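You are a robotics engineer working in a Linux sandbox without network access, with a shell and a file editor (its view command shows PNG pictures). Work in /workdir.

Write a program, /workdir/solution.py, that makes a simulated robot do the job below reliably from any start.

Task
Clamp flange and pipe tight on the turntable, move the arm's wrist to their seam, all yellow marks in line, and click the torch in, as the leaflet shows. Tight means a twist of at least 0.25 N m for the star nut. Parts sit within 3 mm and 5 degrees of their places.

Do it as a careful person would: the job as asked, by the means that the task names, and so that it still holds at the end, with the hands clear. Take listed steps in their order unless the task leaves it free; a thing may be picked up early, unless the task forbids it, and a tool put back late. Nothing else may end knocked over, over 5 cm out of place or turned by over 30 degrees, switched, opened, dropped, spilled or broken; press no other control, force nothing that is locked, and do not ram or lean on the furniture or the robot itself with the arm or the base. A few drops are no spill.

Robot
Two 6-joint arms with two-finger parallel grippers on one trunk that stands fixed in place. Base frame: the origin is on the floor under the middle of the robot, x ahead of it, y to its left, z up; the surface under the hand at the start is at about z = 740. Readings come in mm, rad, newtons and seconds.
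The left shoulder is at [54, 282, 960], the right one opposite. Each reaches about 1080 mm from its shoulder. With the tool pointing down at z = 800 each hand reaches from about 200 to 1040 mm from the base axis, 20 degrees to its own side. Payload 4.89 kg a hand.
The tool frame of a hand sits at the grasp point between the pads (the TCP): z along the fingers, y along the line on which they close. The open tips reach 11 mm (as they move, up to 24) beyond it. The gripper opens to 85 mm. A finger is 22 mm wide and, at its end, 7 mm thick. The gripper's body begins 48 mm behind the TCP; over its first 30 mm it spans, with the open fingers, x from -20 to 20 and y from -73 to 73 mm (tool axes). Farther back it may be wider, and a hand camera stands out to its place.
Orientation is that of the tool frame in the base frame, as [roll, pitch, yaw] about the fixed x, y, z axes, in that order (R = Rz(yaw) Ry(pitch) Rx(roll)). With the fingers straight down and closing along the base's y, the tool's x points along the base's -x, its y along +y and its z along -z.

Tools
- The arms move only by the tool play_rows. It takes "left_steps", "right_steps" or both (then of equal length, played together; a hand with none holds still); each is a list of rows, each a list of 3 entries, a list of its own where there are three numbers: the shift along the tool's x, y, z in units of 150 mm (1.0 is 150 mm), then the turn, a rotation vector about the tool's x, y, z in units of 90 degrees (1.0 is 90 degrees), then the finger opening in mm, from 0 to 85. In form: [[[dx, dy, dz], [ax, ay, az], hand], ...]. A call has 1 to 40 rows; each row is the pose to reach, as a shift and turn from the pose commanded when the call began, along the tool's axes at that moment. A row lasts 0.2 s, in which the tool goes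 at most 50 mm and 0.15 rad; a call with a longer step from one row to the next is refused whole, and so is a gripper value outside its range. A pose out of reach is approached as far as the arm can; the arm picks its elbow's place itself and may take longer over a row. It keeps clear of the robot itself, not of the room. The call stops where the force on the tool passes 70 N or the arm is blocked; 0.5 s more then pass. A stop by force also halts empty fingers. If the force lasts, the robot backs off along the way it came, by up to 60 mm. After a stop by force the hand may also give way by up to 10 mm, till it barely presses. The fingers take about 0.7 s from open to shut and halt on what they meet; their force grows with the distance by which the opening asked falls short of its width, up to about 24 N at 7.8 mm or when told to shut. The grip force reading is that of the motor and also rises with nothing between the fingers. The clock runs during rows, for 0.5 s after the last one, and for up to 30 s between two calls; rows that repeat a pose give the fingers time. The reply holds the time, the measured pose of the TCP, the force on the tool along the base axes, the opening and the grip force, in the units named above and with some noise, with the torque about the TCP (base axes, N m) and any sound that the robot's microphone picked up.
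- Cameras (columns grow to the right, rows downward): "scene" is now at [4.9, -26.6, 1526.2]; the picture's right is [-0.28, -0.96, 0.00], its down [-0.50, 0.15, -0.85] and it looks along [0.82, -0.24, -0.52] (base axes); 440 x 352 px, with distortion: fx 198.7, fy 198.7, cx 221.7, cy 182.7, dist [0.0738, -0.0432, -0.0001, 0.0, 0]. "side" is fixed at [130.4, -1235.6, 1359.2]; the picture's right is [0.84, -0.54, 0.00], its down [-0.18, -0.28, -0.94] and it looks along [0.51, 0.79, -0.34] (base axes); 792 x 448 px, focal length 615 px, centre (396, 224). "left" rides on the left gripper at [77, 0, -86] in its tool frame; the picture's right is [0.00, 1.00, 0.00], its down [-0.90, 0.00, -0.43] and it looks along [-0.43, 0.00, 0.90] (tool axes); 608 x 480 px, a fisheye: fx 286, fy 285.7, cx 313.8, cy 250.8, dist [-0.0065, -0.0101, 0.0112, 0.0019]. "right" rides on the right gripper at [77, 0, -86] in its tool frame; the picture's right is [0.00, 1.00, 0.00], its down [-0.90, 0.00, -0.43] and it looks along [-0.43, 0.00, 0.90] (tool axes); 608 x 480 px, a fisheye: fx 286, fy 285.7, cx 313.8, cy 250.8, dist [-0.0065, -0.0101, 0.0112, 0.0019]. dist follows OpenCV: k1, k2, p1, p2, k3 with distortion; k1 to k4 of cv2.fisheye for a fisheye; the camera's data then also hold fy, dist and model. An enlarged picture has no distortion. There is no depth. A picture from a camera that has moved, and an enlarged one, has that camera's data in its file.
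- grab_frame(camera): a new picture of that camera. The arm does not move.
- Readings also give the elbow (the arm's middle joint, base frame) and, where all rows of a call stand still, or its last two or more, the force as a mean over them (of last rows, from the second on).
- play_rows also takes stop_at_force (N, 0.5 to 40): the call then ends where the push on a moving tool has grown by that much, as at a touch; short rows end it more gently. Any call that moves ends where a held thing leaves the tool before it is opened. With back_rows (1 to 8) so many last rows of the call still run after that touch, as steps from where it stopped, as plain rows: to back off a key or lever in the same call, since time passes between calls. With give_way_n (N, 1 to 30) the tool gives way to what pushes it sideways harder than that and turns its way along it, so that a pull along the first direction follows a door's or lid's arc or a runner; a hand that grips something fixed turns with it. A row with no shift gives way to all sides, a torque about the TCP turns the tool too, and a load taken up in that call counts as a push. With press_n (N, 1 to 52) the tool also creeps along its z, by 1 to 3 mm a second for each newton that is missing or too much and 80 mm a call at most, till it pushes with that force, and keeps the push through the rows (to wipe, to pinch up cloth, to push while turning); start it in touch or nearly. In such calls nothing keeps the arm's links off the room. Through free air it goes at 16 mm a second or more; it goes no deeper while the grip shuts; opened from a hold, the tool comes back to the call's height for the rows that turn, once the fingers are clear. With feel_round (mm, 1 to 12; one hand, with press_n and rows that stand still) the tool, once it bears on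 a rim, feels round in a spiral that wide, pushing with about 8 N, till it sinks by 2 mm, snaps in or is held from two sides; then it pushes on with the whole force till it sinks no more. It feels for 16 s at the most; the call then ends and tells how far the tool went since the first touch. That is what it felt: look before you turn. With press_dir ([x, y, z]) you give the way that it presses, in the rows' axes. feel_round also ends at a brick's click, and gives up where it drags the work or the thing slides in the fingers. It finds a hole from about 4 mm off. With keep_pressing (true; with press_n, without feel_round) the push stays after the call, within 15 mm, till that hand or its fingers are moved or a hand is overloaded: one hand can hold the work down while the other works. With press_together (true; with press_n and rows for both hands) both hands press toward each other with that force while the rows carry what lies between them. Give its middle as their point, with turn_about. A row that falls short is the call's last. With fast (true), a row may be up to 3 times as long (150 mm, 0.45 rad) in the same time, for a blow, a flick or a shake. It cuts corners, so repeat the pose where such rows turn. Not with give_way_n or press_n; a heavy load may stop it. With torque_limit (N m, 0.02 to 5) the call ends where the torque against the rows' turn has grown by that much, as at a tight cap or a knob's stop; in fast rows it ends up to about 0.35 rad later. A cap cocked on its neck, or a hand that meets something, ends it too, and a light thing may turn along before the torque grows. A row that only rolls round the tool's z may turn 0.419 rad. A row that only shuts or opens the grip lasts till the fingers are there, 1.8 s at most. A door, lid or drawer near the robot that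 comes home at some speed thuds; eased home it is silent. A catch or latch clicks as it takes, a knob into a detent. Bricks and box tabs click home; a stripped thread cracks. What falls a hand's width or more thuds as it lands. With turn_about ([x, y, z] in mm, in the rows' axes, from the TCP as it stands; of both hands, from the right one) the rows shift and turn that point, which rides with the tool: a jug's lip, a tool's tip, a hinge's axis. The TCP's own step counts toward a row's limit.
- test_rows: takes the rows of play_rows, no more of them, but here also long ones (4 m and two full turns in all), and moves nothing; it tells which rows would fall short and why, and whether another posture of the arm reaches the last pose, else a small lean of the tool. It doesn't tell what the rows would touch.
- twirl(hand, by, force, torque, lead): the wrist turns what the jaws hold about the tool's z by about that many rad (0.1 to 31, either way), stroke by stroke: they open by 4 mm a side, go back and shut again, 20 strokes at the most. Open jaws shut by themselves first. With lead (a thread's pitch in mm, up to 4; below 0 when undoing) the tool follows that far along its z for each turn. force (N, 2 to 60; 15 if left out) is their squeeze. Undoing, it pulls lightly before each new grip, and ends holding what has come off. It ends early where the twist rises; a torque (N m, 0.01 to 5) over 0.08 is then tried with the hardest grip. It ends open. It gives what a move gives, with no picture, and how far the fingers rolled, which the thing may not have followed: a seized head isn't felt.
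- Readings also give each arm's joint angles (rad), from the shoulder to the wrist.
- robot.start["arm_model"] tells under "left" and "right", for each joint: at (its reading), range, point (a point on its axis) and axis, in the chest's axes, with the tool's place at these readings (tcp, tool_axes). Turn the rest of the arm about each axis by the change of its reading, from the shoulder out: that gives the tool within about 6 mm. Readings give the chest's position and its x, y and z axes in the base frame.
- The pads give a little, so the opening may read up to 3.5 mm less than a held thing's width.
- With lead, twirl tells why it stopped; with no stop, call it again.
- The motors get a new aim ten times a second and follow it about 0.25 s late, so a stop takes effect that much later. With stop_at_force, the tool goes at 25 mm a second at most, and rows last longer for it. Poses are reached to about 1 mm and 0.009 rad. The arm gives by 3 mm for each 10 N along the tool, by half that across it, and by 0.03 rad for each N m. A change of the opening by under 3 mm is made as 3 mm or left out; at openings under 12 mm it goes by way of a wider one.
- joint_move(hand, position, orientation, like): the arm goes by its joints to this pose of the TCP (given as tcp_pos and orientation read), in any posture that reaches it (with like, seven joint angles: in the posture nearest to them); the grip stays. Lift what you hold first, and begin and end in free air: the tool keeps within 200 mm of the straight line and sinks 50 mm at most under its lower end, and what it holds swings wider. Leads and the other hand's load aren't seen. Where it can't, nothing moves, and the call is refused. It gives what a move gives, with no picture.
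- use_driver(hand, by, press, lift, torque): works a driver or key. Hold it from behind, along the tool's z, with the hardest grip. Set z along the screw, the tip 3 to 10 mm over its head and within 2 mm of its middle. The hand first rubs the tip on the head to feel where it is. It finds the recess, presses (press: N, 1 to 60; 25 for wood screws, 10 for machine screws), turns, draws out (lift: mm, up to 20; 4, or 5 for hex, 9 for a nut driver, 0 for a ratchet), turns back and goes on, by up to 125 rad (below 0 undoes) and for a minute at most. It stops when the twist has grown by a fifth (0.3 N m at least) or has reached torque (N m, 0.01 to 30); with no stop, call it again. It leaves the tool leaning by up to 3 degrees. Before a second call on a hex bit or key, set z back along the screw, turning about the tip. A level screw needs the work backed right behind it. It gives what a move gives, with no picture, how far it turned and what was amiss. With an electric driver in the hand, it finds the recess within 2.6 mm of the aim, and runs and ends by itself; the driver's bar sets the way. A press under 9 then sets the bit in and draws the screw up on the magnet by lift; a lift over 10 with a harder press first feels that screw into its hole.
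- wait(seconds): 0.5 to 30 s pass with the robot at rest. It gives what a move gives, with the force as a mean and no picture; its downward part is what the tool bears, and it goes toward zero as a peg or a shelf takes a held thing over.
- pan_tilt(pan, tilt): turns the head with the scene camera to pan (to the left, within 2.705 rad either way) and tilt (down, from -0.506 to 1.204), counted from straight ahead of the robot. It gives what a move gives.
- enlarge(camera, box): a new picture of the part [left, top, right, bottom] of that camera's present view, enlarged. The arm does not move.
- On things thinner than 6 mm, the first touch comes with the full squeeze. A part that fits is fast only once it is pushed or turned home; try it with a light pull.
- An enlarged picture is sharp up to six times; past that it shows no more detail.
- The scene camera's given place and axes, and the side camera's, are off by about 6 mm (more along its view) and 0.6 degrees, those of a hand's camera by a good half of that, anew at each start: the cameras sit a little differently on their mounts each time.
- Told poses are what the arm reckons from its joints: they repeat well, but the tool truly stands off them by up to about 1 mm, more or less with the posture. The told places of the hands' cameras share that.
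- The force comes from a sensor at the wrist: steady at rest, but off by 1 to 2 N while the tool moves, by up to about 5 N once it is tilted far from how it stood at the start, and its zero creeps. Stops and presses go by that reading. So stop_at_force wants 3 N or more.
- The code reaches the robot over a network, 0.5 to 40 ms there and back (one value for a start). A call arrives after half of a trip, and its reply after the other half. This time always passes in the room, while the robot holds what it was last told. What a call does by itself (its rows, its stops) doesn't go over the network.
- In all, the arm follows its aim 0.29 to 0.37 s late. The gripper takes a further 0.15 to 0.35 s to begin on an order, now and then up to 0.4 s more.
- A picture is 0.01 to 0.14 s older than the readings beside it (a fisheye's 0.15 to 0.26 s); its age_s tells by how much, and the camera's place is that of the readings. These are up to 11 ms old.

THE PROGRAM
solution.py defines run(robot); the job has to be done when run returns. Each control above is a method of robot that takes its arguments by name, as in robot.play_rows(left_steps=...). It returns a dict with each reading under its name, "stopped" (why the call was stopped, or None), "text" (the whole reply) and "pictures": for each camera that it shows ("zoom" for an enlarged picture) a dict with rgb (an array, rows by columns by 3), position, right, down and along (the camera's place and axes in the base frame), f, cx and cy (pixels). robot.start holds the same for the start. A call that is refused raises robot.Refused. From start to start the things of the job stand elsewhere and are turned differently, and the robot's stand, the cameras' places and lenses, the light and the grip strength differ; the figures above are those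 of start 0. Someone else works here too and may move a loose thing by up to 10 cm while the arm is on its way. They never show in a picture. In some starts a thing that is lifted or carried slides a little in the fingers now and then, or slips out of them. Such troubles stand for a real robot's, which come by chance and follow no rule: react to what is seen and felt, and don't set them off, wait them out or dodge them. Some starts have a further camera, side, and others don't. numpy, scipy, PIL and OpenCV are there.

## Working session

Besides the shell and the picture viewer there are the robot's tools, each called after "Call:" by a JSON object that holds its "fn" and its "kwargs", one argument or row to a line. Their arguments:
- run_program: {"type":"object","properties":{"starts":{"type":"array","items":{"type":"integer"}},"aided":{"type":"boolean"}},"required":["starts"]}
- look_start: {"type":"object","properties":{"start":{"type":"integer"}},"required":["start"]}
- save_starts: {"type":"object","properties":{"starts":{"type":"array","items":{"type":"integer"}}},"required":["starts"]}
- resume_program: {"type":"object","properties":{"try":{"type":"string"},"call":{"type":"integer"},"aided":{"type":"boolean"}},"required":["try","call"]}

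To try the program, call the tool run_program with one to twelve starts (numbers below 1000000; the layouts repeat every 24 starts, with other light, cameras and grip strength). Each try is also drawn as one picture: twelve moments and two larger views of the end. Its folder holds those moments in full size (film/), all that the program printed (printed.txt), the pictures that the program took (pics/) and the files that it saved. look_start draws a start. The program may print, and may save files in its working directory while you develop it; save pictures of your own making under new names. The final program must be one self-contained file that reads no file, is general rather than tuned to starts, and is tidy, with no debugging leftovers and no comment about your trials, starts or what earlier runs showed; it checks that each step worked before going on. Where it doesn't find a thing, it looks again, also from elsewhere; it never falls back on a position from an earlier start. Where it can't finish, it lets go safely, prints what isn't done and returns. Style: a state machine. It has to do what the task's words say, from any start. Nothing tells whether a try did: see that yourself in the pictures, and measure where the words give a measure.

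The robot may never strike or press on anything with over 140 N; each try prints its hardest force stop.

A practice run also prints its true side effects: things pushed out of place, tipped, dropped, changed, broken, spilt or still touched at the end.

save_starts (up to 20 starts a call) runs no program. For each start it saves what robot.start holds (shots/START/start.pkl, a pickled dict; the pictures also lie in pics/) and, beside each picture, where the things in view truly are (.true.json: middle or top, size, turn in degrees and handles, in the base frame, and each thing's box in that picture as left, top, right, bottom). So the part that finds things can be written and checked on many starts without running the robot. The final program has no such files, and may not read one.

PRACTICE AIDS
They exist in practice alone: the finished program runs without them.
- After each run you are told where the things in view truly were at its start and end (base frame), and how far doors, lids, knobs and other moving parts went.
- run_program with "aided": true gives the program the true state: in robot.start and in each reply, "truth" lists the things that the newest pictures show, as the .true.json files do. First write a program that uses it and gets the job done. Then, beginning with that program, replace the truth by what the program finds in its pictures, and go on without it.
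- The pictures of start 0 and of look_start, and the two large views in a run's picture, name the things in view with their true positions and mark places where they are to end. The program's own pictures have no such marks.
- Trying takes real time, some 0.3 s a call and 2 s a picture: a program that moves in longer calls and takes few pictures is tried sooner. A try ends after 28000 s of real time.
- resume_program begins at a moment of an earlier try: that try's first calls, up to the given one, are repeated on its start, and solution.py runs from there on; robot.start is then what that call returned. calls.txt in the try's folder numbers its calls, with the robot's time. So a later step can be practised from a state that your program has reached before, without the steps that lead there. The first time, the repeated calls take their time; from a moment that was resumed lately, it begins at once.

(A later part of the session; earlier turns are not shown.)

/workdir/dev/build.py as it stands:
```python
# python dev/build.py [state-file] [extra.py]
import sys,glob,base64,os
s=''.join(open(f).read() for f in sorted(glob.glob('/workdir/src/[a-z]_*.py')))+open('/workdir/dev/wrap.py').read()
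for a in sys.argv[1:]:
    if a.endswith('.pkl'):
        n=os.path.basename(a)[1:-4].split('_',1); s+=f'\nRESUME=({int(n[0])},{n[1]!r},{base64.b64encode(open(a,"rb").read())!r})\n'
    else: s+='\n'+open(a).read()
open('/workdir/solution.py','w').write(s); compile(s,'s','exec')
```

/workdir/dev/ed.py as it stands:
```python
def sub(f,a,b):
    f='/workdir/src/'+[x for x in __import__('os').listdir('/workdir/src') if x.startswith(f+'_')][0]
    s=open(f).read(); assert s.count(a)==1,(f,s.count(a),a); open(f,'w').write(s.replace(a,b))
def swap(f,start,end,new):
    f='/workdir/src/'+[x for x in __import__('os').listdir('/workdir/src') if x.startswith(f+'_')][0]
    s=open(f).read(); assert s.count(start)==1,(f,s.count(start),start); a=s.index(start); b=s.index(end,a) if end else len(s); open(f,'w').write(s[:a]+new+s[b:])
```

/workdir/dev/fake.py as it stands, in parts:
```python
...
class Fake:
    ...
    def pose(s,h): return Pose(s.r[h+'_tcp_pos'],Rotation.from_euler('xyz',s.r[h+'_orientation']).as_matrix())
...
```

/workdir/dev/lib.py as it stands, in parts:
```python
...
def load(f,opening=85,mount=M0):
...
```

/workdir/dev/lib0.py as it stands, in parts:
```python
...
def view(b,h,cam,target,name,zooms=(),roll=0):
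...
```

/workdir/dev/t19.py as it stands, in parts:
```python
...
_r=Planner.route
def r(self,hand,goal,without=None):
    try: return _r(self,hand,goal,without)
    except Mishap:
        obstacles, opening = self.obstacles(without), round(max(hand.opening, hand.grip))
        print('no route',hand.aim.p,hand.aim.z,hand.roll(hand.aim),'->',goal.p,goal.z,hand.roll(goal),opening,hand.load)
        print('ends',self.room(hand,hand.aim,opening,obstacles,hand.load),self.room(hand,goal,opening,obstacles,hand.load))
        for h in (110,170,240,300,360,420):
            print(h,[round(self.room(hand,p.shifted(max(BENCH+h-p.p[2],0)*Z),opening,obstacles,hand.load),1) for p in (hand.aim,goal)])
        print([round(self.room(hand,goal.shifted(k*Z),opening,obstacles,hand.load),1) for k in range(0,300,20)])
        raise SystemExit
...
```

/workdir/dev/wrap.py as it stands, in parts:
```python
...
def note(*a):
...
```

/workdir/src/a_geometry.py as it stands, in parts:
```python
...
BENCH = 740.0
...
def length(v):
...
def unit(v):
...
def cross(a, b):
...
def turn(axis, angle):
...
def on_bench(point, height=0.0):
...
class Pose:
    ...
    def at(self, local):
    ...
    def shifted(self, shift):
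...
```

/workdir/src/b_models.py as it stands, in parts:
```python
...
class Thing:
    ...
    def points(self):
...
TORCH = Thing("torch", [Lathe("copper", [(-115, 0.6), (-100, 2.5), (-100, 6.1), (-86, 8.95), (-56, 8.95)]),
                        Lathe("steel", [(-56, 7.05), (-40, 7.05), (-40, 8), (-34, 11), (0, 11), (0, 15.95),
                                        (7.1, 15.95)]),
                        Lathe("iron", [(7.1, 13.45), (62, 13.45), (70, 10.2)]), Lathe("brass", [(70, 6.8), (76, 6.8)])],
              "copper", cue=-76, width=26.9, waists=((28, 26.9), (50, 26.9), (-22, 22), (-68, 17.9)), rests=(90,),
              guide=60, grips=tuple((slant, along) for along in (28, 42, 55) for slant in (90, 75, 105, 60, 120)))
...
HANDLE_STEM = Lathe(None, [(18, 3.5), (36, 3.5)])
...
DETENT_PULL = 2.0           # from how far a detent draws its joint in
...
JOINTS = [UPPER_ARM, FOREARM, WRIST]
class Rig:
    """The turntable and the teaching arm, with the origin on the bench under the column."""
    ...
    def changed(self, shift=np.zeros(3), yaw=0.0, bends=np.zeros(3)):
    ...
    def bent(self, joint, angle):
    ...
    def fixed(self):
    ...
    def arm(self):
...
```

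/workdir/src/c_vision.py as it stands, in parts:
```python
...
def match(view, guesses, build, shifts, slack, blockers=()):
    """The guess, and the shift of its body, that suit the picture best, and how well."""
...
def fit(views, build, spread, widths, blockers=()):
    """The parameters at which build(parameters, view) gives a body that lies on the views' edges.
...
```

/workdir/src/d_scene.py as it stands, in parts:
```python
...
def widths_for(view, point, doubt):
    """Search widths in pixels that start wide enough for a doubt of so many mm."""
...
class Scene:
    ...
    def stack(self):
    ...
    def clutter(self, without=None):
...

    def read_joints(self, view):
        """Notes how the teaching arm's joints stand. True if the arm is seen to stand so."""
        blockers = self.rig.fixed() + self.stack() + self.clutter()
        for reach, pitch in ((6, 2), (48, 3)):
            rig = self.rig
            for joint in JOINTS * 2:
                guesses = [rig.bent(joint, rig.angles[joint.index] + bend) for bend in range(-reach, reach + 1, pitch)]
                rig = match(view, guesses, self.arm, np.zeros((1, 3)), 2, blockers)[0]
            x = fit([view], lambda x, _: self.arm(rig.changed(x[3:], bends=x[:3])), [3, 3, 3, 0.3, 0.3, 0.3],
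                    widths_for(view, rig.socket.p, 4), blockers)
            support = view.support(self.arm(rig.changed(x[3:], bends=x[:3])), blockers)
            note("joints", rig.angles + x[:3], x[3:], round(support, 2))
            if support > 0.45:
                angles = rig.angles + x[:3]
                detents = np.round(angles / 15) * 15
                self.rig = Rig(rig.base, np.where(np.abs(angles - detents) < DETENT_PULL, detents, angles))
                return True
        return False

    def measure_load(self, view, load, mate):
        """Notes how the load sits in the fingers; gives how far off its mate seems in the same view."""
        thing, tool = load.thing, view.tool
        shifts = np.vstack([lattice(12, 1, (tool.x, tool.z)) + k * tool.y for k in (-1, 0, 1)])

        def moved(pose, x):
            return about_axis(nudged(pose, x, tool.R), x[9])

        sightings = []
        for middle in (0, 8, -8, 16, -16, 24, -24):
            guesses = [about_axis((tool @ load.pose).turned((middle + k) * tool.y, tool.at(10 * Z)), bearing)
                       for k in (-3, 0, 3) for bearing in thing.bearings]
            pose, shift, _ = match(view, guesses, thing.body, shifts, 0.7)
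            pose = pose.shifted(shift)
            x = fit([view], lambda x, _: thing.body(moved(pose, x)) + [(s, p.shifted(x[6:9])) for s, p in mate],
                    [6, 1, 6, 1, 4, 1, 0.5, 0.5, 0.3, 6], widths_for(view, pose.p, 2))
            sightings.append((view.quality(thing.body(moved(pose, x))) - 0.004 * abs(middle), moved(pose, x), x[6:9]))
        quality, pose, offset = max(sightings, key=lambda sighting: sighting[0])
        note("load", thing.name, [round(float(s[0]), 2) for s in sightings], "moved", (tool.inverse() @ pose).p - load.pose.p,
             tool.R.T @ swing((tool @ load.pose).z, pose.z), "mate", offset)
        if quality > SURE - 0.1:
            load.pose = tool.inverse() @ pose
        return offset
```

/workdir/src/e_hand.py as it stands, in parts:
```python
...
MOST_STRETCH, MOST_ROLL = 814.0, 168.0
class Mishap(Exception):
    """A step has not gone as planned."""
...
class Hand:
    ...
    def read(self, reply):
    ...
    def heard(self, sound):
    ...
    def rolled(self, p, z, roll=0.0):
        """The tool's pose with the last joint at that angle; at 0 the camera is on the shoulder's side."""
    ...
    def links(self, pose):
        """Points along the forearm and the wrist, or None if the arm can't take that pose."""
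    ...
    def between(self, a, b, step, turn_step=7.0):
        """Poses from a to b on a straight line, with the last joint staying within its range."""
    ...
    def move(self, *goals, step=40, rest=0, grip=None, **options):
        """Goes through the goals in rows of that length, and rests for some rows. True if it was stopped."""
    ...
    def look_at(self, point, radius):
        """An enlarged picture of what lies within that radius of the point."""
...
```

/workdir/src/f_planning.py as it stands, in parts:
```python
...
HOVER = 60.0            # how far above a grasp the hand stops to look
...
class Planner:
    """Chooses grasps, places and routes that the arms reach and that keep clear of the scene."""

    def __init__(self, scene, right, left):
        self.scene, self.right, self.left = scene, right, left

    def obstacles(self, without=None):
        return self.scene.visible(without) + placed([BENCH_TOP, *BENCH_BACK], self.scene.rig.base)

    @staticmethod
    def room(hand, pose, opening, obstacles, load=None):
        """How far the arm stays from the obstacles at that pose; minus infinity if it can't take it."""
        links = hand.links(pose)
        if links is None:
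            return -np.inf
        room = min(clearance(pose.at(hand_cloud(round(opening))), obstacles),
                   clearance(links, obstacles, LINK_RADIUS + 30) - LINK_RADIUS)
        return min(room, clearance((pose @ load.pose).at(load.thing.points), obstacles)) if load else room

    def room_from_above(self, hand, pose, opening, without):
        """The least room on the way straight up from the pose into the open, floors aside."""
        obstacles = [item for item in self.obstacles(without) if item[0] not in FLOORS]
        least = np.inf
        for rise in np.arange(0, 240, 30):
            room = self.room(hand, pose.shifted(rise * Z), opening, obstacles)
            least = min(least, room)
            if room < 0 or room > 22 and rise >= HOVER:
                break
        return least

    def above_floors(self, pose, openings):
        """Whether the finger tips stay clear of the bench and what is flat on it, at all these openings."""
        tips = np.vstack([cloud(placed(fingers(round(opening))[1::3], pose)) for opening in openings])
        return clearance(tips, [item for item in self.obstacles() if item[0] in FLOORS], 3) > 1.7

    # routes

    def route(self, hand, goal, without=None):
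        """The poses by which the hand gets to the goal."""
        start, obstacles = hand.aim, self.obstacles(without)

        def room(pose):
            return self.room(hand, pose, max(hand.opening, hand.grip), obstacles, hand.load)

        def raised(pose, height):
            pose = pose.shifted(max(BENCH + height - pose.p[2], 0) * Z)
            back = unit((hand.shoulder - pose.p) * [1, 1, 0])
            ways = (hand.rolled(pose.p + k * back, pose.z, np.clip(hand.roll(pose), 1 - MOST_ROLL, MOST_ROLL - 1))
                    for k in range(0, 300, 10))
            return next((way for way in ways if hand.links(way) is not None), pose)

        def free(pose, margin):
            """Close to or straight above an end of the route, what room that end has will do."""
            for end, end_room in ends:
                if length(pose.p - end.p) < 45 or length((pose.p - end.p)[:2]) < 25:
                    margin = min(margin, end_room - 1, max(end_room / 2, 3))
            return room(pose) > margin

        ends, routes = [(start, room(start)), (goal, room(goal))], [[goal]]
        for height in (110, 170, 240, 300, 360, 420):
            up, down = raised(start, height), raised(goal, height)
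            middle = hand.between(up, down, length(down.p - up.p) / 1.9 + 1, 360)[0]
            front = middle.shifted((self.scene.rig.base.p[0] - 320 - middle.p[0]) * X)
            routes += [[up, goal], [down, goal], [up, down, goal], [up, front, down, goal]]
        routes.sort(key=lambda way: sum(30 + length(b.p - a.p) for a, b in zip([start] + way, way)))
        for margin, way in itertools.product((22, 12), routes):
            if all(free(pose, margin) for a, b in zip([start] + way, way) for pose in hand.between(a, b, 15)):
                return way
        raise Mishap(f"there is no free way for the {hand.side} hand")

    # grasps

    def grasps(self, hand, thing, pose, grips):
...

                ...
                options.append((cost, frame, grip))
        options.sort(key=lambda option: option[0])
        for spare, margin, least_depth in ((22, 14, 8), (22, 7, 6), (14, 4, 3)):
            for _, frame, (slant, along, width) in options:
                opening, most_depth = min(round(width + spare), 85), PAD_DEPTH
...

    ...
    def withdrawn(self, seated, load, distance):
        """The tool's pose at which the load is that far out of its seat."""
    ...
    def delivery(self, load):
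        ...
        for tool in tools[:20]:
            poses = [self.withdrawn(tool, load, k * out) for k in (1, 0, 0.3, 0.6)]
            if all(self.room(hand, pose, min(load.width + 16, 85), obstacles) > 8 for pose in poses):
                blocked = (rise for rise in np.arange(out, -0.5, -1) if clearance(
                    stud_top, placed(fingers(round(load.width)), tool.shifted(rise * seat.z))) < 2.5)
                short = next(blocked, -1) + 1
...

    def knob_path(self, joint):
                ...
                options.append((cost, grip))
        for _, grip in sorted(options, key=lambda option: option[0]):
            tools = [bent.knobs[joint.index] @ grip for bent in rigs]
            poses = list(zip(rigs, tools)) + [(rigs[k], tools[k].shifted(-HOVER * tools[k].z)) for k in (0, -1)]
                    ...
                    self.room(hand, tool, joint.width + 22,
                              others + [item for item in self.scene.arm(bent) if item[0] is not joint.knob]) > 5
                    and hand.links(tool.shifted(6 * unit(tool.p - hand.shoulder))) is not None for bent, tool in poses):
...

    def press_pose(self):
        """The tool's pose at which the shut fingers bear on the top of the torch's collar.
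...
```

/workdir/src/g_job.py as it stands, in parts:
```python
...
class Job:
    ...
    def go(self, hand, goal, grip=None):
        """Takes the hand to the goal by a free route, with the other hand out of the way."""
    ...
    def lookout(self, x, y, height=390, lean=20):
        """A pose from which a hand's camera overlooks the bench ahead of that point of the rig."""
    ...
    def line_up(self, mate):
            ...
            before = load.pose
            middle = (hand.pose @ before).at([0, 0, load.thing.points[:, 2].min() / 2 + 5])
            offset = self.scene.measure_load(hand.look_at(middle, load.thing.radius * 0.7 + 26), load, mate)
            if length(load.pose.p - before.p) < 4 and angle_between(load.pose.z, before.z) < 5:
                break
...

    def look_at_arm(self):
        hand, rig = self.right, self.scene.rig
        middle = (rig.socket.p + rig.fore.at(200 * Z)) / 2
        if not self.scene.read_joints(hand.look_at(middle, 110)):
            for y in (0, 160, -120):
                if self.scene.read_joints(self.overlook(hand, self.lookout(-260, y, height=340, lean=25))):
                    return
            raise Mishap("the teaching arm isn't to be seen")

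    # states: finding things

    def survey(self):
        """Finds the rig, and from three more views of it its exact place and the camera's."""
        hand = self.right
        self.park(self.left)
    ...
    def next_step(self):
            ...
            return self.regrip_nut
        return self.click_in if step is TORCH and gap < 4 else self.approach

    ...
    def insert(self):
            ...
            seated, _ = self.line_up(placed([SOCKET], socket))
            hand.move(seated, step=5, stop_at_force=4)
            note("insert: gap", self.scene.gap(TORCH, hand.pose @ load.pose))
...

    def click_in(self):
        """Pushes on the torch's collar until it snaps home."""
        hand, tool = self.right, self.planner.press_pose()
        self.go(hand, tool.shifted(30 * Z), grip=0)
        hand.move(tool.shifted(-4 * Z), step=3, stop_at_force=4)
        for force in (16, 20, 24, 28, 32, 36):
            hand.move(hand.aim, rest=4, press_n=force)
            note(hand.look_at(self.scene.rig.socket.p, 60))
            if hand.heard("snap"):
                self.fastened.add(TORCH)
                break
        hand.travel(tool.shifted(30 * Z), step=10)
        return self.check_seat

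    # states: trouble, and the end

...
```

View /workdir/start0/pics/000_scene.png

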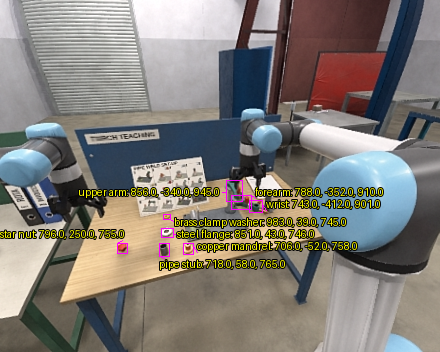

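```bash
cd /workdir && awk '/^== approach torch/{f=1} f' runs/014_start4/log.txt | cut -c1-230 | head -120
```

```text
== approach torch call 157
158  436.4 r [ 798.1 -551.7   83.7] z [0.01, 0.01, -1.0] q6 -86 F [-0.2 -1.1  0.1] T [0.18, -0.03, 0.0] op 49.1 
       view 159 look_at right
identify torch [np.float32(1.37)] [ 785.  -578.1  755.7] [ 0.4  0.9 -0. ]
160  438.4 r [ 797.2 -552.2   86.2] z [-0.01, -0.01, -1.0] q6 -86 F [ 0.5 -0.6  0.2] T [0.09, 0.05, -0.01] op 49.1 
== pick torch call 160
161  441.5 r [ 796.6 -551.8   26.1] z [-0.01, -0.01, -1.0] q6 -86 F [-0.3 -1.3  0.4] T [0.21, -0.05, 0.01] op 49.1 
162  443.6 r [ 796.5 -551.8   26. ] z [-0.01, -0.01, -1.0] q6 -86 F [-0.3 -1.2  0.3] T [0.19, -0.05, 0.01] op 26.7 
163  444.9 r [ 796.9 -552.1   85.9] z [-0.0, -0.01, -1.0] q6 -86 F [ 0.1 -0.6  0. ] T [0.11, 0.01, 0.0] op 0.0 stopped in row 4 (right hand): the held thing left the tool; the commanded pose is now the measured one
!! mishap the torch slipped out
== recover torch call 163
164  446.2 r [ 796.9 -552.2   85.8] z [-0.01, -0.01, -1.0] q6 -86 F [ 0.1 -0.9 -0.1] T [0.16, 0.0, 0.01] op 20.0 
165  448.5 r [ 797.  -551.1  126.1] z [-0.01, -0.01, -1.0] q6 -86 F [ 0.  -0.8  0. ] T [0.13, 0.0, -0.01] op 20.0 
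       view 166 look_at right
joints [-12.2  78.3  33.2] [0. 0. 0.] 0.0
joints [-96.2  -5.7 -50.8] [0. 0. 0.] 0.0
167  451.7 r [ 709.7 -291.6  339.2] z [0.42, -0.0, -0.91] q6 -0 F [ 0.4 -0.4  0.7] T [0.01, 0.09, 0.03] op 85.3 
       view 168 look right
joints [ 0.1 89.6 45.1] [-0.   0.1 -0.1] 0.65
== next_step torch call 168
== find torch call 168
169  453.7 r [ 689.4 -411.2  389.6] z [0.35, 0.0, -0.94] q6 -13 F [ 0.4 -0.3 -0.3] T [0.0, 0.08, 0.02] op 85.3 
       view 170 look right
       view 171 look_at right
identify torch stand [np.float32(1.35)] [ 917.1 -510.8  740. ] [0. 0. 1.]
       view 172 look_at right
identify torch [np.float32(1.29)] [ 785.3 -576.9  755.9] [0.4 0.9 0. ]
== approach torch call 172
173  459.4 r [ 797.6 -552.1   86.2] z [0.0, 0.0, -1.0] q6 -85 F [ 0.1 -0.8  0.2] T [0.13, 0.01, 0.01] op 49.1 
       view 174 look_at right
identify torch [np.float32(1.35)] [ 786.5 -578.   755.7] [ 0.4  0.9 -0. ]
175  461.4 r [ 798.1 -553.5   85.8] z [0.0, -0.01, -1.0] q6 -85 F [-0.3 -0.9  0.5] T [0.15, -0.04, 0.0] op 49.1 
== pick torch call 175
176  464.5 r [ 798.5 -553.4   26.1] z [0.0, -0.01, -1.0] q6 -85 F [-0.1 -0.8  0.2] T [0.13, -0.02, -0.02] op 49.1 
177  465.8 r [ 798.3 -553.4   26. ] z [-0.0, -0.01, -1.0] q6 -85 F [-0.2 -0.6  0.4] T [0.19, -0.03, -0.01] op 26.7 
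178  467.2 r [ 799.  -553.2   85.8] z [-0.0, -0.01, -1.0] q6 -85 F [-0.1 -0.7 -2.6] T [0.17, -0.04, -0.01] op 26.5 
== insert torch call 178
179  472.6 r [ 859.2 -286.3  285.3] z [0.76, -0.46, -0.46] q6 59 F [ 0.   1.1 -2.6] T [-0.15, 0.02, -0.1] op 26.5 
       view 180 look_at right
load torch 1.28 moved [-0.5 -0.  -0.9] [ 0.  -0.7  0.3] mate [0. 0. 0.]
181  474.5 r [ 861.  -282.1  280. ] z [0.76, -0.46, -0.46] q6 59 F [ 0.1  0.9 -2.1] T [-0.11, 0.1, -0.08] op 26.5 
182  479.1 r [ 860.5 -219.1  217.1] z [0.76, -0.46, -0.46] q6 63 F [ 0.7  2.4 -2.5] T [-0.08, 0.01, -0.14] op 26.5 stopped in row 20 (right hand): the force on the tool changed by as much as was asked; the commanded pose now lies 
insert: gap 32.886978208658554
183  483.7 r [ 861.1 -288.3  285.9] z [0.76, -0.45, -0.46] q6 58 F [ 0.5  1.3 -2.3] T [-0.13, 0.11, -0.17] op 26.5 
184  484.6 r [ 861.9 -287.6  286.8] z [0.76, -0.46, -0.47] q6 59 F [ 0.5  1.2 -2.3] T [-0.13, 0.11, -0.16] op 26.5 
       view 185 look_at right
load torch 1.25 moved [-0.  -0.   0.1] [ 0.   0.  -0.1] mate [0. 0. 0.]
186  486.6 r [ 861.1 -283.6  282.2] z [0.76, -0.46, -0.47] q6 60 F [ 0.3  1.2 -2.1] T [-0.13, 0.12, -0.13] op 26.5 
187  492.2 r [ 861.9 -196.3  195.5] z [0.76, -0.46, -0.46] q6 65 F [ 0.8 -0.9 -0.8] T [-0.14, 0.1, -0.11] op 26.5 
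insert: gap 1.4369793140317497
188  493.5 r [ 861.8 -195.8  195. ] z [0.76, -0.46, -0.46] q6 65 F [ 0.6  0.  -0.1] T [-0.13, 0.07, -0.13] op 42.9 
189  494.8 r [ 816.5 -168.   222.6] z [0.76, -0.46, -0.46] q6 68 F [ 0.9  1.1 -0.2] T [-0.1, 0.08, -0.14] op 42.9 
== check_seat torch call 189
       view 190 look_at right
at seat torch 1.38 [-0.5  0.   1. ] [0.0, -0.708, 0.706]
       view 191 look_at right
joints [-0.3 90.1 44.9] [ 0.   0.2 -0. ] 0.64
== next_step torch call 191
== click_in torch call 191
192  501.7 r [ 864.  -167.6  242.5] z [0.03, -0.02, -1.0] q6 -76 F [-0.1 -0.6  0.1] T [0.09, -0.03, 0.01] op 0.0 
193  502.6 r [ 866.  -167.5  242.9] z [-0.0, -0.0, -1.0] q6 -82 F [-0.1 -0.7  0.1] T [0.1, -0.01, 0.0] op 0.0 
194  506.0 r [ 866.  -167.1  211. ] z [-0.0, -0.0, -1.0] q6 -82 F [-0.1 -0.9  1.1] T [0.1, -0.01, 0.02] op 0.0 stopped in row 12 (right hand): the force on the tool changed by as much as was asked; the commanded pose now lies on t
195  507.7 r [ 866.1 -167.   210.6] z [0.01, -0.01, -1.0] q6 -81 F [-1.3 -0.6 12.5] T [0.06, -0.05, 0.01] op 0.0 
       view 196 look_at right
<<run_path>.View object at 0x7f0845cfb2f0>
197  509.4 r [ 866.3 -167.   210.7] z [0.01, -0.01, -1.0] q6 -81 F [-2.  -0.7 19.3] T [-0.13, -0.04, -0.05] op 0.0 
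       view 198 look_at right
<<run_path>.View object at 0x7f0845cfb2f0>
199  511.1 r [ 866.4 -166.9  210.6] z [0.01, -0.01, -1.0] q6 -81 F [-2.4 -0.7 23.1] T [-0.05, -0.03, -0.03] op 0.0 
       view 200 look_at right
<<run_path>.View object at 0x7f0845cfb2f0>
201  512.8 r [ 866.2 -166.6  210.3] z [0.01, -0.01, -1.0] q6 -81 F [-2.8  0.4 26.3] T [-0.12, -0.07, 0.05] op 0.0 heard: snap
       view 202 look_at right
<<run_path>.View object at 0x7f0845cfb2f0>
203  514.4 r [ 866.1 -168.   226. ] z [-0.01, 0.01, -1.0] q6 -82 F [-0.3 -1.   0. ] T [0.16, -0.06, 0.0] op 0.0 
!! mishap the right hand didn't get through: None
== recover torch call 203
204  515.6 r [ 866.1 -168.   226. ] z [-0.01, 0.01, -1.0] q6 -82 F [-0.2 -1.  -0.1] T [0.15, -0.07, 0.0] op 20.0 
205  517.9 r [ 866.8 -168.1  266.3] z [-0.01, 0.01, -1.0] q6 -82 F [ 0.1 -1.1  0. ] T [0.16, 0.01, -0.01] op 20.0 
       view 206 look_at right
joints [-0.1 90.6 50. ] [-0.1 -0.6 -0.1] 0.57
== next_step torch call 206
== turn_joint wrist call 206
207  523.2 r [ 834.3 -244.5  167.9] z [0.49, 0.54, -0.69] q6 -71 F [ 1.9 -0.6  1.9] T [-0.14, 0.19, 0.11] op 38.1 
208  526.3 r [ 863.8 -211.5  127. ] z [0.49, 0.54, -0.69] q6 -68 F [ 0.4 -0.5  1.6] T [-0.17, 0.19, 0.09] op 38.1 
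209  527.6 r [ 864.7 -211.3  127.8] z [0.49, 0.54, -0.68] q6 -69 F [ 2.5 -0.5  2.1] T [-0.34, -0.14, 0.36] op 15.9 
210  529.0 r [ 865.4 -214.2  130.3] z [0.49, 0.47, -0.73] q6 -71 F [ 3.4  3.5 -2.3] T [0.12, 0.23, 0.06] op 15.7 
211  530.1 r [ 865.2 -214.7  130.5] z [0.48, 0.46, -0.74] q6 -72 F [ 4.5  3.3 -3.7] T [0.13, 0.28, 0.0] op 15.7 
212  531.4 r [ 864.8 -215.2  130.8] z [0.49, 0.43, -0.76] q6 -72 F [ 6.2  6.2 -8.2] T [0.17, 0.35, 0.01] op 15.7 
213  532.6 r [ 864.1 -216.6  130.7] z [0.48, 0.42, -0.77] q6 -72 F [  4.7   7.1 -13.5] T [0.23, 0.44, -0.07] op 15.7 
214  533.5 r [ 863.5 -217.5  131.2] z [0.49, 0.48, -0.73] q6 -72 F [ -0.8   0.2 -18.9] T [-0.39, 0.25, 0.23] op 15.7 
215  535.6 r [ 863.7 -217.3  131.5] z [0.49, 0.48, -0.73] q6 -72 F [ 0.  -0.5 -0.8] T [-0.09, 0.2, 0.11] op 38.1 
216  536.9 r [ 835.5 -243.3  181.2] z [0.49, 0.49, -0.72] q6 -73 F [ 1.1 -0.4  1.4] T [-0.15, 0.24, 0.11] op 38.1 
!! mishap the right hand didn't get through: None
== recover wrist call 216
217  538.2 r [ 835.5 -243.1  181.5] z [0.5, 0.49, -0.72] q6 -72 F [ 1.1 -0.5  1.5] T [-0.15, 0.26, 0.12] op 58.1 
218  540.5 r [ 815.3 -263.3  210.5] z [0.5, 0.49, -0.72] q6 -74 F [ 0.9 -0.6  1.3] T [-0.12, 0.23, 0.11] op 58.1 
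       view 219 look_at right
joints [ 0.1 90.4 45.5] [ 0.  -0.3 -0.5] 0.59
== next_step wrist call 219
== click_in torch call 219
220  544.1 r [ 864.3 -168.2  244.1] z [0.01, -0.0, -1.0] q6 -83 F [ 0.  -0.7  0.4] T [0.13, -0.02, 0.01] op 0.0 
221  547.2 r [ 864.3 -168.5  210.2] z [0.01, -0.0, -1.0] q6 -83 F [ 0.1 -0.4  2.4] T [0.08, -0.03, 0.01] op 0.0 
222  548.8 r [ 864.5 -168.2  209.9] z [0.01, -0.0, -1.0] q6 -82 F [-1.7 -0.4 13.2] T [-0.03, -0.04, -0.04] op 0.0 
       view 223 look_at right
<<run_path>.View object at 0x7f0845d85630>
224  550.6 r [ 864.8 -168.   210.3] z [0.02, -0.0, -1.0] q6 -82 F [-2.5 -0.4 19. ] T [-0.07, -0.04, -0.04] op 0.0 
       view 225 look_at right
<<run_path>.View object at 0x7f0845d85630>
226  552.3 r [ 864.8 -168.1  210.2] z [0.02, -0.0, -1.0] q6 -82 F [-2.8  0.3 22.8] T [-0.06, -0.05, -0.02] op 0.0 
       view 227 look_at right
<<run_path>.View object at 0x7f0845d85630>
228  554.0 r [ 864.9 -168.1  210.1] z [0.02, -0.0, -1.0] q6 -82 F [-3.1  0.6 27.2] T [-0.1, -0.05, -0.01] op 0.0 
       view 229 look_at right
<<run_path>.View object at 0x7f0845d85630>
230  555.7 r [ 865.1 -167.9  210.1] z [0.02, -0.01, -1.0] q6 -82 F [-3.8  0.2 31.2] T [-0.17, -0.06, -0.05] op 0.0 
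       view 231 look_at right
<<run_path>.View object at 0x7f0845d85630>
232  557.4 r [ 865.1 -168.   210. ] z [0.02, -0.01, -1.0] q6 -82 F [-4.1  0.9 35. ] T [-0.2, -0.06, -0.03] op 0.0 
       view 233 look_at right
```

```bash
cd /workdir && cat > /tmp/e1.py <<'EOF'
exec(open('/workdir/dev/ed.py').read())
swap('g','    def click_in(self):','    # states: trouble','''    def click_in(self):
        """Pushes on the torch's collar until it snaps home."""
        hand, tool = self.right, self.planner.press_pose()
        self.go(hand, tool.shifted(30 * Z), grip=0)
        hand.move(tool.shifted(-4 * Z), step=3, stop_at_force=4)
        for force in range(24, 41, 4):
            hand.move(hand.aim, rest=4, press_n=force)
            if hand.heard("snap"):
                self.fastened.add(TORCH)
                break
        hand.move(hand.aim.shifted(50 * Z), step=10)
        return self.check_seat

''')
sub('g','''        return self.click_in if step is TORCH and gap < 4 else self.approach''','''        if step is TORCH and gap < 4:
            return self.check_seat if TORCH in self.fastened else self.click_in
        return self.approach''')
sub('g','''            middle = (hand.pose @ before).at([0, 0, load.thing.points[:, 2].min() / 2 + 5])
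            offset = self.scene.measure_load(hand.look_at(middle, load.thing.radius * 0.7 + 26), load, mate)
''','''            view = hand.look_at((hand.pose @ before).at(load.thing.middle - 6 * Z), load.thing.radius + 18)
            offset = self.scene.measure_load(view, load, mate)
''')
sub('g','hand.move(seated, step=5, stop_at_force=4)','hand.move(seated, step=5, stop_at_force=7)')
swap('g','    def look_at_arm(self):','    # states: finding things','''    def look_at_arm(self):
        """Reads the joints from where the hand is, and from a better place unless they stand as expected."""
        hand, expected = self.right, self.scene.rig
        middle = (expected.socket.p + expected.fore.at(200 * Z)) / 2
        if length(hand.aim.p - middle) < 220 and self.scene.read_joints(hand.look_at(middle, 110)):
            if np.allclose(self.scene.rig.angles, expected.angles):
                return
        for y in (60, 180, -100):
            self.go(hand, self.lookout(-260, y, height=300, lean=25), grip=85)
            if self.scene.read_joints(hand.look_at(middle, 130)):
                return
        raise Mishap("the teaching arm isn't to be seen")

''')
swap('d','    def read_joints(self, view):','    def measure_load','''    def read_joints(self, view):
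        """Notes how the teaching arm's joints stand. True if the arm is seen to stand so."""
        blockers, sightings = self.rig.fixed() + self.stack() + self.clutter(), []
        for reach, pitch, doubt in ((4, 2, 0), (48, 3, 0.02)):
            rig = self.rig
            for joint in JOINTS * 2:
                guesses = [rig.bent(joint, rig.angles[joint.index] + bend) for bend in range(-reach, reach + 1, pitch)]
                rig = match(view, guesses, self.arm, np.zeros((1, 3)), 2, blockers)[0]
            x = fit([view], lambda x, _: self.arm(rig.changed(x[3:], bends=x[:3])), [3, 3, 3, 0.3, 0.3, 0.3],
                    widths_for(view, rig.socket.p, 4), blockers)
            support = view.support(self.arm(rig.changed(x[3:], bends=x[:3])), blockers)
            note("joints", rig.angles + x[:3], x[3:], round(support, 2))
            sightings.append((support - doubt, rig.angles + x[:3]))
        support, angles = max(sightings, key=lambda sighting: sighting[0])
        if support > 0.45:
            detents = np.round(angles / 15) * 15
            self.rig = Rig(self.rig.base, np.where(np.abs(angles - detents) < DETENT_PULL, detents, angles))
        return support > 0.45

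''')
EOF
python /tmp/e1.py && export OMP_NUM_THREADS=1 && python -u dev/t19.py 5; python -u dev/t19.py 9 | cut -c1-250 | head -30
```

```text
no route [ 932.45 -571.2   828.51] [-0.12 -0.23 -0.97] -77.09304397726524 -> [ 810.38 -398.9  1041.32] [ 0.74 -0.26 -0.62] 52.58121279004194 27 Load(thing=Thing(name='torch', shapes=[<__main__.Lathe object at 0x7fd2f1ba6f10>, <__main__.Lathe object at 0x7fd2f1385050>, <__main__.Lathe object at 0x7fd2f1385150>, <__main__.Lathe object at 0x7fd30251b4d0>], colour='copper', cue=-76, width=26.9, waists=((28, 26.9), (50, 26.9), (-22, 22), (-68, 17.9)), rests=(90,), grips=((90, 28), (75, 28), (105, 28), (60, 28), (120, 28), (90, 42), (75, 42), (105, 42), (60, 42), (120, 42), (90, 55), (75, 55), (105, 55), (60, 55), (120, 55)), seat=0.0, guide=60, bearings=(0,)), pose=<__main__.Pose object at 0x7fd305ab0050>, width=26.9)
ends 9.508594710207525 15.000000000000028
110 [np.float64(9.5), np.float64(15.0)]
170 [-inf, np.float64(15.0)]
240 [-inf, np.float64(15.0)]
300 [-inf, np.float64(15.0)]
360 [-inf, 30.0]
420 [-inf, 30.0]
[np.float64(15.0), np.float64(29.1), 30.0, 30.0, 30.0, 30.0, 30.0, 30.0, 30.0, 30.0, 30.0, 30.0, 30.0, 30.0, 30.0]
5 sim 155 cpu 2 mand:r25/-2/49 short8 flan:r25/8/80 short12 pipe:r12/6/56 wash:r12/8/62 star:r0/14/62 torc:r15/-77/49@45 OK
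   unreachable row right [ 791.5  -225.33  929.61] 32.595917571188416
   unreachable row right [ 776.5  -212.14  928.66] 32.22359713391273
   unreachable row right [ 761.5  -198.94  927.71] 31.851276696638163
no route [ 761.5  -198.94  927.71] [ 0.75 -0.66  0.05] 31.851276696582293 -> [ 820.   -230.61 1005.  ] [ 0.33  0.08 -0.94] -1.6276365053675308e-16 85 None
ends -inf 17.69400682721605
110 [-inf, np.float64(17.7)]
170 [-inf, np.float64(17.7)]
240 [-inf, np.float64(17.7)]
300 [-inf, 30.0]
360 [-inf, 30.0]
420 [-inf, 30.0]
[np.float64(17.7), 30.0, 30.0, 30.0, 30.0, 30.0, 30.0, 30.0, 30.0, 30.0, 30.0, 30.0, 30.0, 30.0, 30.0]
9 sim 189 cpu 3 mand:r25/4/49 short8 flan:r25/3/80 short12 pipe:r25/9/56 wash:r25/5/62 star:l25/5/62->[777.  67.] star:r0/10/62 torc:r31/54/41@19 OK
```

```bash
cd /workdir && cat > /tmp/e2.py <<'EOF'
exec(open('/workdir/dev/ed.py').read())
swap('f','    def route(self, hand, goal, without=None):','    # grasps','''    @staticmethod
    def exits(hand, pose):
        """The pose, and poses above it: drawn back or leaned, if that is needed to be within reach."""
        back, roll = unit((hand.shoulder - pose.p) * [1, 1, 0]), np.clip(hand.roll(pose), 1 - MOST_ROLL, MOST_ROLL - 1)
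        poses = [pose]
        for height in (h for h in (110, 170, 240, 300, 360, 420) if BENCH + h > pose.p[2]):
            for shift, lean in ((0, 3), (10, 0)):
                ways = (hand.rolled(on_bench(pose.p + k * shift * back, height), turn(cross(Z, back), k * lean) @ pose.z, roll)
                        for k in range(20))
                way = next((way for way in ways if hand.links(way.shifted(6 * Z)) is not None), None)
                if way and not np.array_equal(way.p, poses[-1].p):
                    poses.append(way)
        return poses

    def route(self, hand, goal):
        """The poses by which the hand gets to the goal."""
        start, obstacles = hand.aim, self.obstacles()

        def room(pose):
            return self.room(hand, pose, max(hand.opening, hand.grip), obstacles, hand.load)

        def free(pose, margin):
            """Close to or straight above an end of the route, what room that end has will do."""
            for end, end_room in ends:
                if length(pose.p - end.p) < 45 or length((pose.p - end.p)[:2]) < 25:
                    margin = min(margin, end_room - 1, max(end_room / 2, 3))
            return room(pose) >= margin

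        @functools.lru_cache(maxsize=None)
        def passable(a, b, margin):
            return all(free(pose, margin) for pose in hand.between(a, b, 15))

        ends, routes = [(start, room(start)), (goal, room(goal))], []
        for up, down in itertools.product(self.exits(hand, start), self.exits(hand, goal)):
            middle = hand.rolled((up.p + down.p) / 2, unit(up.z + down.z), (hand.roll(up) + hand.roll(down)) / 2)
            front = middle.shifted((self.scene.rig.base.p[0] - 320 - middle.p[0]) * X)
            routes += [list(dict.fromkeys(way)) for way in ([start, up, down, goal], [start, up, front, down, goal])]
        routes.sort(key=lambda way: sum(30 + length(b.p - a.p) for a, b in zip(way, way[1:])))
        for margin, way in itertools.product((22, 12, 6), routes):
            legs = list(zip(way, way[1:]))
            if all(passable(a, b, margin) for a, b in legs[:1] + legs[::-1]):
                return way[1:] or [goal]
        raise Mishap(f"there is no free way for the {hand.side} hand")

''')
sub('f','''            poses = [self.withdrawn(tool, load, k * out) for k in (1, 0, 0.3, 0.6)]
            if all(self.room(hand, pose, min(load.width + 16, 85), obstacles) > 8 for pose in poses):''','''            poses = [self.withdrawn(tool, load, k * out) for k in (1, 0, 0.3, 0.6)]
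            poses += [tool.shifted(-HOVER * tool.z)] * (thing is TORCH)
            if tool.z[2] < -0.25 and all(
                    self.room(hand, pose, min(load.width + 16, 85), obstacles) > 8 for pose in poses):''')
sub('f','''        for _, grip in sorted(options, key=lambda option: option[0]):
            tools = [bent.knobs''','''        options.sort(key=lambda option: option[0])
        for margin, (_, grip) in itertools.product((14, 9, 5), options):
            tools = [bent.knobs''')
sub('f','if item[0] is not joint.knob]) > 5','if item[0] not in (joint.knob, HANDLE_STEM)]) > margin')
EOF
python /tmp/e2.py && sed -i 's/def r(self,hand,goal,without=None):/def r(self,hand,goal,without=None):/; s/_r(self,hand,goal,without)/_r(self,hand,goal)/' dev/t19.py && export OMP_NUM_THREADS=1 && (python -u dev/fake.py 0 1 2 3 4 5 6 7 8 9 | cut -c1-260 & python -u dev/fake.py 10 11 12 13 14 15 16 17 18 19 | cut -c1-260 > /tmp/o2; wait; cat /tmp/o2)
```

```text
0 sim 223 cpu 2 mand:r25/-2/49 short8 flan:r25/3/80 short12 pipe:r12/4/56 wash:l25/-6/62->[810.  33.] wash:r12/7/62 star:r25/10/62->[707. 168.] star:r0/3/62 torc:r8/-55/49@28
1 sim 201 cpu 2 mand:r25/10/49 short8 flan:r25/9/80 short12 pipe:r25/-43/56 wash:r12/-4/62 star:r25/3/62->[777.  63.] star:r0/-5/62 torc:r15/107/49@46
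2 sim 182 cpu 2 mand:r25/4/49 short8 flan:r25/2/80 short12 pipe:r12/-3/56 wash:r12/-2/62 star:r0/-3/62 torc:r16/-31/49@28
3 sim 205 cpu 4 mand:r25/-2/49 short8 flan:r25/5/80 short12 pipe:r12/11/56 wash:r12/2/62 star:r0/8/62 torc:r16/-102/44@-22->[ 782. -593.] torc:r0/123/49@28
4 sim 184 cpu 2 mand:r25/-3/49 short8 flan:r25/0/80 short12 pipe:r25/0/56 wash:r12/-1/62 star:r0/-5/62 torc:r0/-86/49@28
5 sim 187 cpu 2 mand:r25/-2/49 short8 flan:r25/8/80 short12 pipe:r12/6/56 wash:r12/8/62 star:r0/14/62 torc:r15/-77/49@45
6 sim 206 cpu 3 mand:r25/-2/49 short8 flan:r25/8/80 short12 pipe:r12/6/56 wash:r25/1/62 star:r0/8/62 torc:r15/-1/49@31->[ 736. -470.] torc:r0/135/49@28
7 sim 191 cpu 2 mand:r25/7/49 short8 flan:r25/-12/80 short12 pipe:r25/1/56 wash:r12/7/62 star:r0/7/62 torc:r16/-164/49@42
8 sim 231 cpu 5 mand:r25/7/49 short8 flan:r25/-4/80 short12 pipe:r38/6/56->[755.  92.] pipe:r12/-3/56 wash:r12/3/62 star:l25/4/62->[756.  95.] star:r0/-2/62 torc:r17/35/44@-26->[ 830. -424.] torc:r17/69/49@32
9 sim 229 cpu 5 mand:r25/4/49 short8 flan:r25/3/80 short12 pipe:r25/9/56 wash:r25/5/62 star:l25/5/62->[777.  67.] star:r0/10/62 torc:r0/-128/44@-22->[ 782. -493.] torc:r0/130/49@28
10 sim 211 cpu 2 mand:r25/-0/49 short8 flan:r25/-6/80 short12 pipe:r12/-5/56 wash:r12/4/62 star:l25/-3/62->[812.  32.] star:r0/7/62 torc:r17/130/49@59
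11 sim 183 cpu 2 mand:r25/11/49 short8 flan:r25/-1/80 short12 pipe:r12/4/56 wash:r12/3/62 star:r0/3/62 torc:r0/-45/49@28
12 sim 200 cpu 2 mand:r25/-4/49 short8 flan:r25/45/80 short12 pipe:r12/7/56 wash:r12/3/62 star:r25/-1/62->[777.  68.] star:r0/-5/62 torc:r0/70/49@28
13 sim 221 cpu 2 mand:r25/9/49 short8 flan:r25/6/80 short12 pipe:l12/-7/56->[778.  81.] pipe:r12/-4/56 wash:r25/-9/62 star:r25/10/62->[777.  78.] star:r0/-4/62 torc:r16/84/49@55
14 sim 205 cpu 2 mand:r25/9/49 short8 flan:r25/-2/80 short12 pipe:r38/-3/56->[705. 167.] pipe:r12/4/56 wash:r12/10/62 star:r0/1/62 torc:r0/-166/49@28
15 sim 223 cpu 2 mand:r38/-11/49->[740.  97.] mand:r25/-2/49 short8 flan:r25/-3/80 short12 pipe:l12/-4/56->[743. 100.] pipe:r12/-2/56 wash:r12/-1/62 star:r0/4/62 torc:r8/16/49@28
16 sim 198 cpu 2 mand:r25/4/49 short8 flan:r25/53/80 short12 pipe:r12/2/56 wash:r38/29/62->[808.  26.] wash:r12/-8/62 star:r0/7/62 torc:r16/-71/49@28
17 sim 211 cpu 2 mand:r25/-3/49 short8 flan:r25/-1/80 short12 pipe:r12/6/56 wash:r12/1/62 star:l0/-8/62->[780.  65.] star:r0/10/62 torc:r17/-32/49@24
18 sim 211 cpu 2 mand:r25/9/49 short8 flan:r25/1/80 short12 pipe:r12/3/56 wash:r12/4/62 star:l0/-11/62->[780.  65.] star:r0/10/62 torc:r0/121/49@28
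19 sim 186 cpu 2 mand:r25/40/49 short8 flan:r25/8/80 short12 pipe:r12/11/56 wash:r12/3/62 star:r0/7/62 torc:r0/86/49@28
```

```bash
cd /workdir && python dev/build.py
```

```text
(no output)
```

Call:
{"fn": "run_program", "kwargs": {
  "starts": [3,5,8,13]
}}

```text
start 3: the program ran to its end; ended at 506 s after 179 calls; force stops 0; side effects: none; picture: runs/016_start3/film.png
truly, at the start (base frame, mm): copper mandrel middle [682.0, -50.0, 758.0], turned 112.0 degrees; steel flange middle [863.0, -20.0, 746.0], turned -2.0 degrees; pipe stub middle [810.0, 100.0, 765.0], turned 31.0 degrees; brass clamp washer middle [674.0, -263.0, 745.0], turned -90.0 degrees; star nut middle [679.0, 38.0, 755.0], turned -146.0 degrees; teaching torch middle [861.0, -600.0, 754.0], turned 129.0 degrees; wrist middle [743.0, -512.0, 901.0], turned to 0.0 degrees (shut 0.0, open 60.0); forearm middle [788.0, -452.0, 910.0], turned to 45.0 degrees (shut 15.0, open 120.0); upper arm middle [856.0, -440.0, 945.0], turned to 90.0 degrees (shut -15.0, open 105.0)
truly, at the end (base frame, mm): copper mandrel middle [820.0, -230.0, 825.0], turned 99.0 degrees; steel flange middle [820.0, -230.0, 821.0], turned -16.0 degrees; pipe stub middle [820.0, -230.0, 852.0], turned 1.0 degrees; brass clamp washer middle [820.0, -230.0, 882.0], turned -90.0 degrees; star nut middle [820.0, -230.0, 902.0], turned 163.0 degrees; teaching torch middle [820.0, -318.0, 897.0], turned 174.0 degrees; wrist middle [828.0, -328.0, 893.0], turned to 45.4 degrees (shut 0.0, open 60.0)
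truly, parts that move: wrist turns from 0 (shut) to 60 (open) degrees: 0 at the start, 0 to 45.5 on the way, 45.4 at the end; forearm turns from 15 (shut) to 120 (open) degrees: 45 at the start, 44.9 to 91.4 on the way, 90.2 at the end; upper arm turns from -15 (shut) to 105 (open) degrees: 90 at the start, -0.3 to 90.3 on the way, 0 at the end
end: attempts {'torch': 2}

start 5: the program ran to its end; ended at 508 s after 187 calls; force stops 0; side effects: none; picture: runs/016_start5/film.png
truly, at the start (base frame, mm): copper mandrel middle [838.0, -34.0, 758.0], turned -101.0 degrees; steel flange middle [783.0, 75.0, 746.0], turned -12.0 degrees; pipe stub middle [701.0, 83.0, 765.0], turned 128.0 degrees; brass clamp washer middle [875.0, 37.0, 745.0], turned -107.0 degrees; star nut middle [731.0, -68.0, 755.0], turned -116.0 degrees; teaching torch middle [903.0, -629.0, 756.0], turned -117.0 degrees; forearm middle [788.0, -402.0, 910.0], turned to 45.0 degrees (shut 15.0, open 120.0); wrist middle [743.0, -462.0, 901.0], turned to 0.0 degrees (shut 0.0, open 60.0); upper arm middle [856.0, -390.0, 945.0], turned to 90.0 degrees (shut -15.0, open 105.0)
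truly, at the end (base frame, mm): copper mandrel middle [820.0, -180.0, 825.0], turned -95.0 degrees; steel flange middle [820.0, -180.0, 821.0], turned -23.0 degrees; pipe stub middle [819.0, -180.0, 852.0], turned 109.0 degrees; brass clamp washer middle [819.0, -180.0, 882.0], turned -112.0 degrees; star nut middle [820.0, -180.0, 902.0], turned -128.0 degrees; teaching torch middle [820.0, -268.0, 897.0], turned 147.0 degrees; wrist middle [829.0, -278.0, 893.0], turned to 45.3 degrees (shut 0.0, open 60.0)
truly, parts that move: forearm turns from 15 (shut) to 120 (open) degrees: 45 at the start, 44.6 to 90.4 on the way, 90.3 at the end; wrist turns from 0 (shut) to 60 (open) degrees: 0 at the start, 0 to 45.6 on the way, 45.3 at the end; upper arm turns from -15 (shut) to 105 (open) degrees: 90 at the start, -0.5 to 90.7 on the way, -0.1 at the end
end: attempts {'torch': 2}

start 8: the program ran to its end; ended at 600 s after 238 calls; force stops 0; side effects: none; picture: runs/016_start8/film.png
truly, at the start (base frame, mm): copper mandrel middle [832.0, 105.0, 758.0], turned 34.0 degrees; steel flange middle [836.0, 190.0, 746.0], turned -86.0 degrees; pipe stub middle [925.0, 173.0, 765.0], turned 66.0 degrees; brass clamp washer middle [740.0, -22.0, 745.0], turned -12.0 degrees; star nut middle [965.0, 256.0, 755.0], turned -66.0 degrees; teaching torch middle [857.0, -449.0, 754.0], turned -154.0 degrees; wrist middle [793.0, -312.0, 901.0], turned to 0.0 degrees (shut 0.0, open 60.0); forearm middle [838.0, -252.0, 910.0], turned to 45.0 degrees (shut 15.0, open 120.0); upper arm middle [906.0, -240.0, 945.0], turned to 90.0 degrees (shut -15.0, open 105.0)
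truly, at the end (base frame, mm): copper mandrel middle [870.0, -30.0, 825.0], turned 34.0 degrees; steel flange middle [870.0, -30.0, 821.0], turned -97.0 degrees; pipe stub middle [869.0, -30.0, 852.0], turned 55.0 degrees; brass clamp washer middle [870.0, -30.0, 882.0], turned -11.0 degrees; star nut middle [870.0, -30.0, 902.0], turned -103.0 degrees; teaching torch middle [870.0, -117.0, 897.0], turned 151.0 degrees
truly, parts that move: wrist turns from 0 (shut) to 60 (open) degrees: 0 at the start, 0 to 45.5 on the way, 45.4 at the end; forearm turns from 15 (shut) to 120 (open) degrees: 45 at the start, 44.6 to 90.5 on the way, 90.3 at the end; upper arm turns from -15 (shut) to 105 (open) degrees: 90 at the start, -0.8 to 90.3 on the way, -0.2 at the end
end: attempts {'pipe': 4, 'star nut': 2, 'torch': 4}

start 13: the program ran to its end; ended at 565 s after 234 calls; force stops 0; side effects: none; picture: runs/016_start13/film.png
truly, at the start (base frame, mm): copper mandrel middle [747.0, 86.0, 758.0], turned 79.0 degrees; steel flange middle [684.0, -47.0, 746.0], turned 135.0 degrees; pipe stub middle [947.0, 198.0, 765.0], turned 121.0 degrees; brass clamp washer middle [901.0, 71.0, 745.0], turned -89.0 degrees; star nut middle [866.0, 153.0, 755.0], turned 3.0 degrees; teaching torch middle [1032.0, -304.0, 756.0], turned 94.0 degrees; wrist middle [743.0, -362.0, 901.0], turned to 0.0 degrees (shut 0.0, open 60.0); forearm middle [788.0, -302.0, 910.0], turned to 45.0 degrees (shut 15.0, open 120.0); upper arm middle [856.0, -290.0, 945.0], turned to 90.0 degrees (shut -15.0, open 105.0)
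truly, at the end (base frame, mm): copper mandrel middle [820.0, -80.0, 825.0], turned 98.0 degrees; steel flange middle [820.0, -81.0, 821.0], turned 132.0 degrees; pipe stub middle [820.0, -81.0, 852.0], turned 80.0 degrees; brass clamp washer middle [819.0, -80.0, 882.0], turned -113.0 degrees; star nut middle [820.0, -80.0, 902.0], turned -37.0 degrees; teaching torch middle [820.0, -168.0, 897.0], turned 138.0 degrees
truly, parts that move: wrist turns from 0 (shut) to 60 (open) degrees: 0 at the start, 0 to 45.6 on the way, 45.4 at the end; forearm turns from 15 (shut) to 120 (open) degrees: 45 at the start, 44.5 to 90.6 on the way, 90.2 at the end; upper arm turns from -15 (shut) to 105 (open) degrees: 90 at the start, -0.5 to 90.2 on the way, -0 at the end
end: attempts {'mandrel': 3, 'pipe': 2, 'star nut': 2, 'torch': 2}
```

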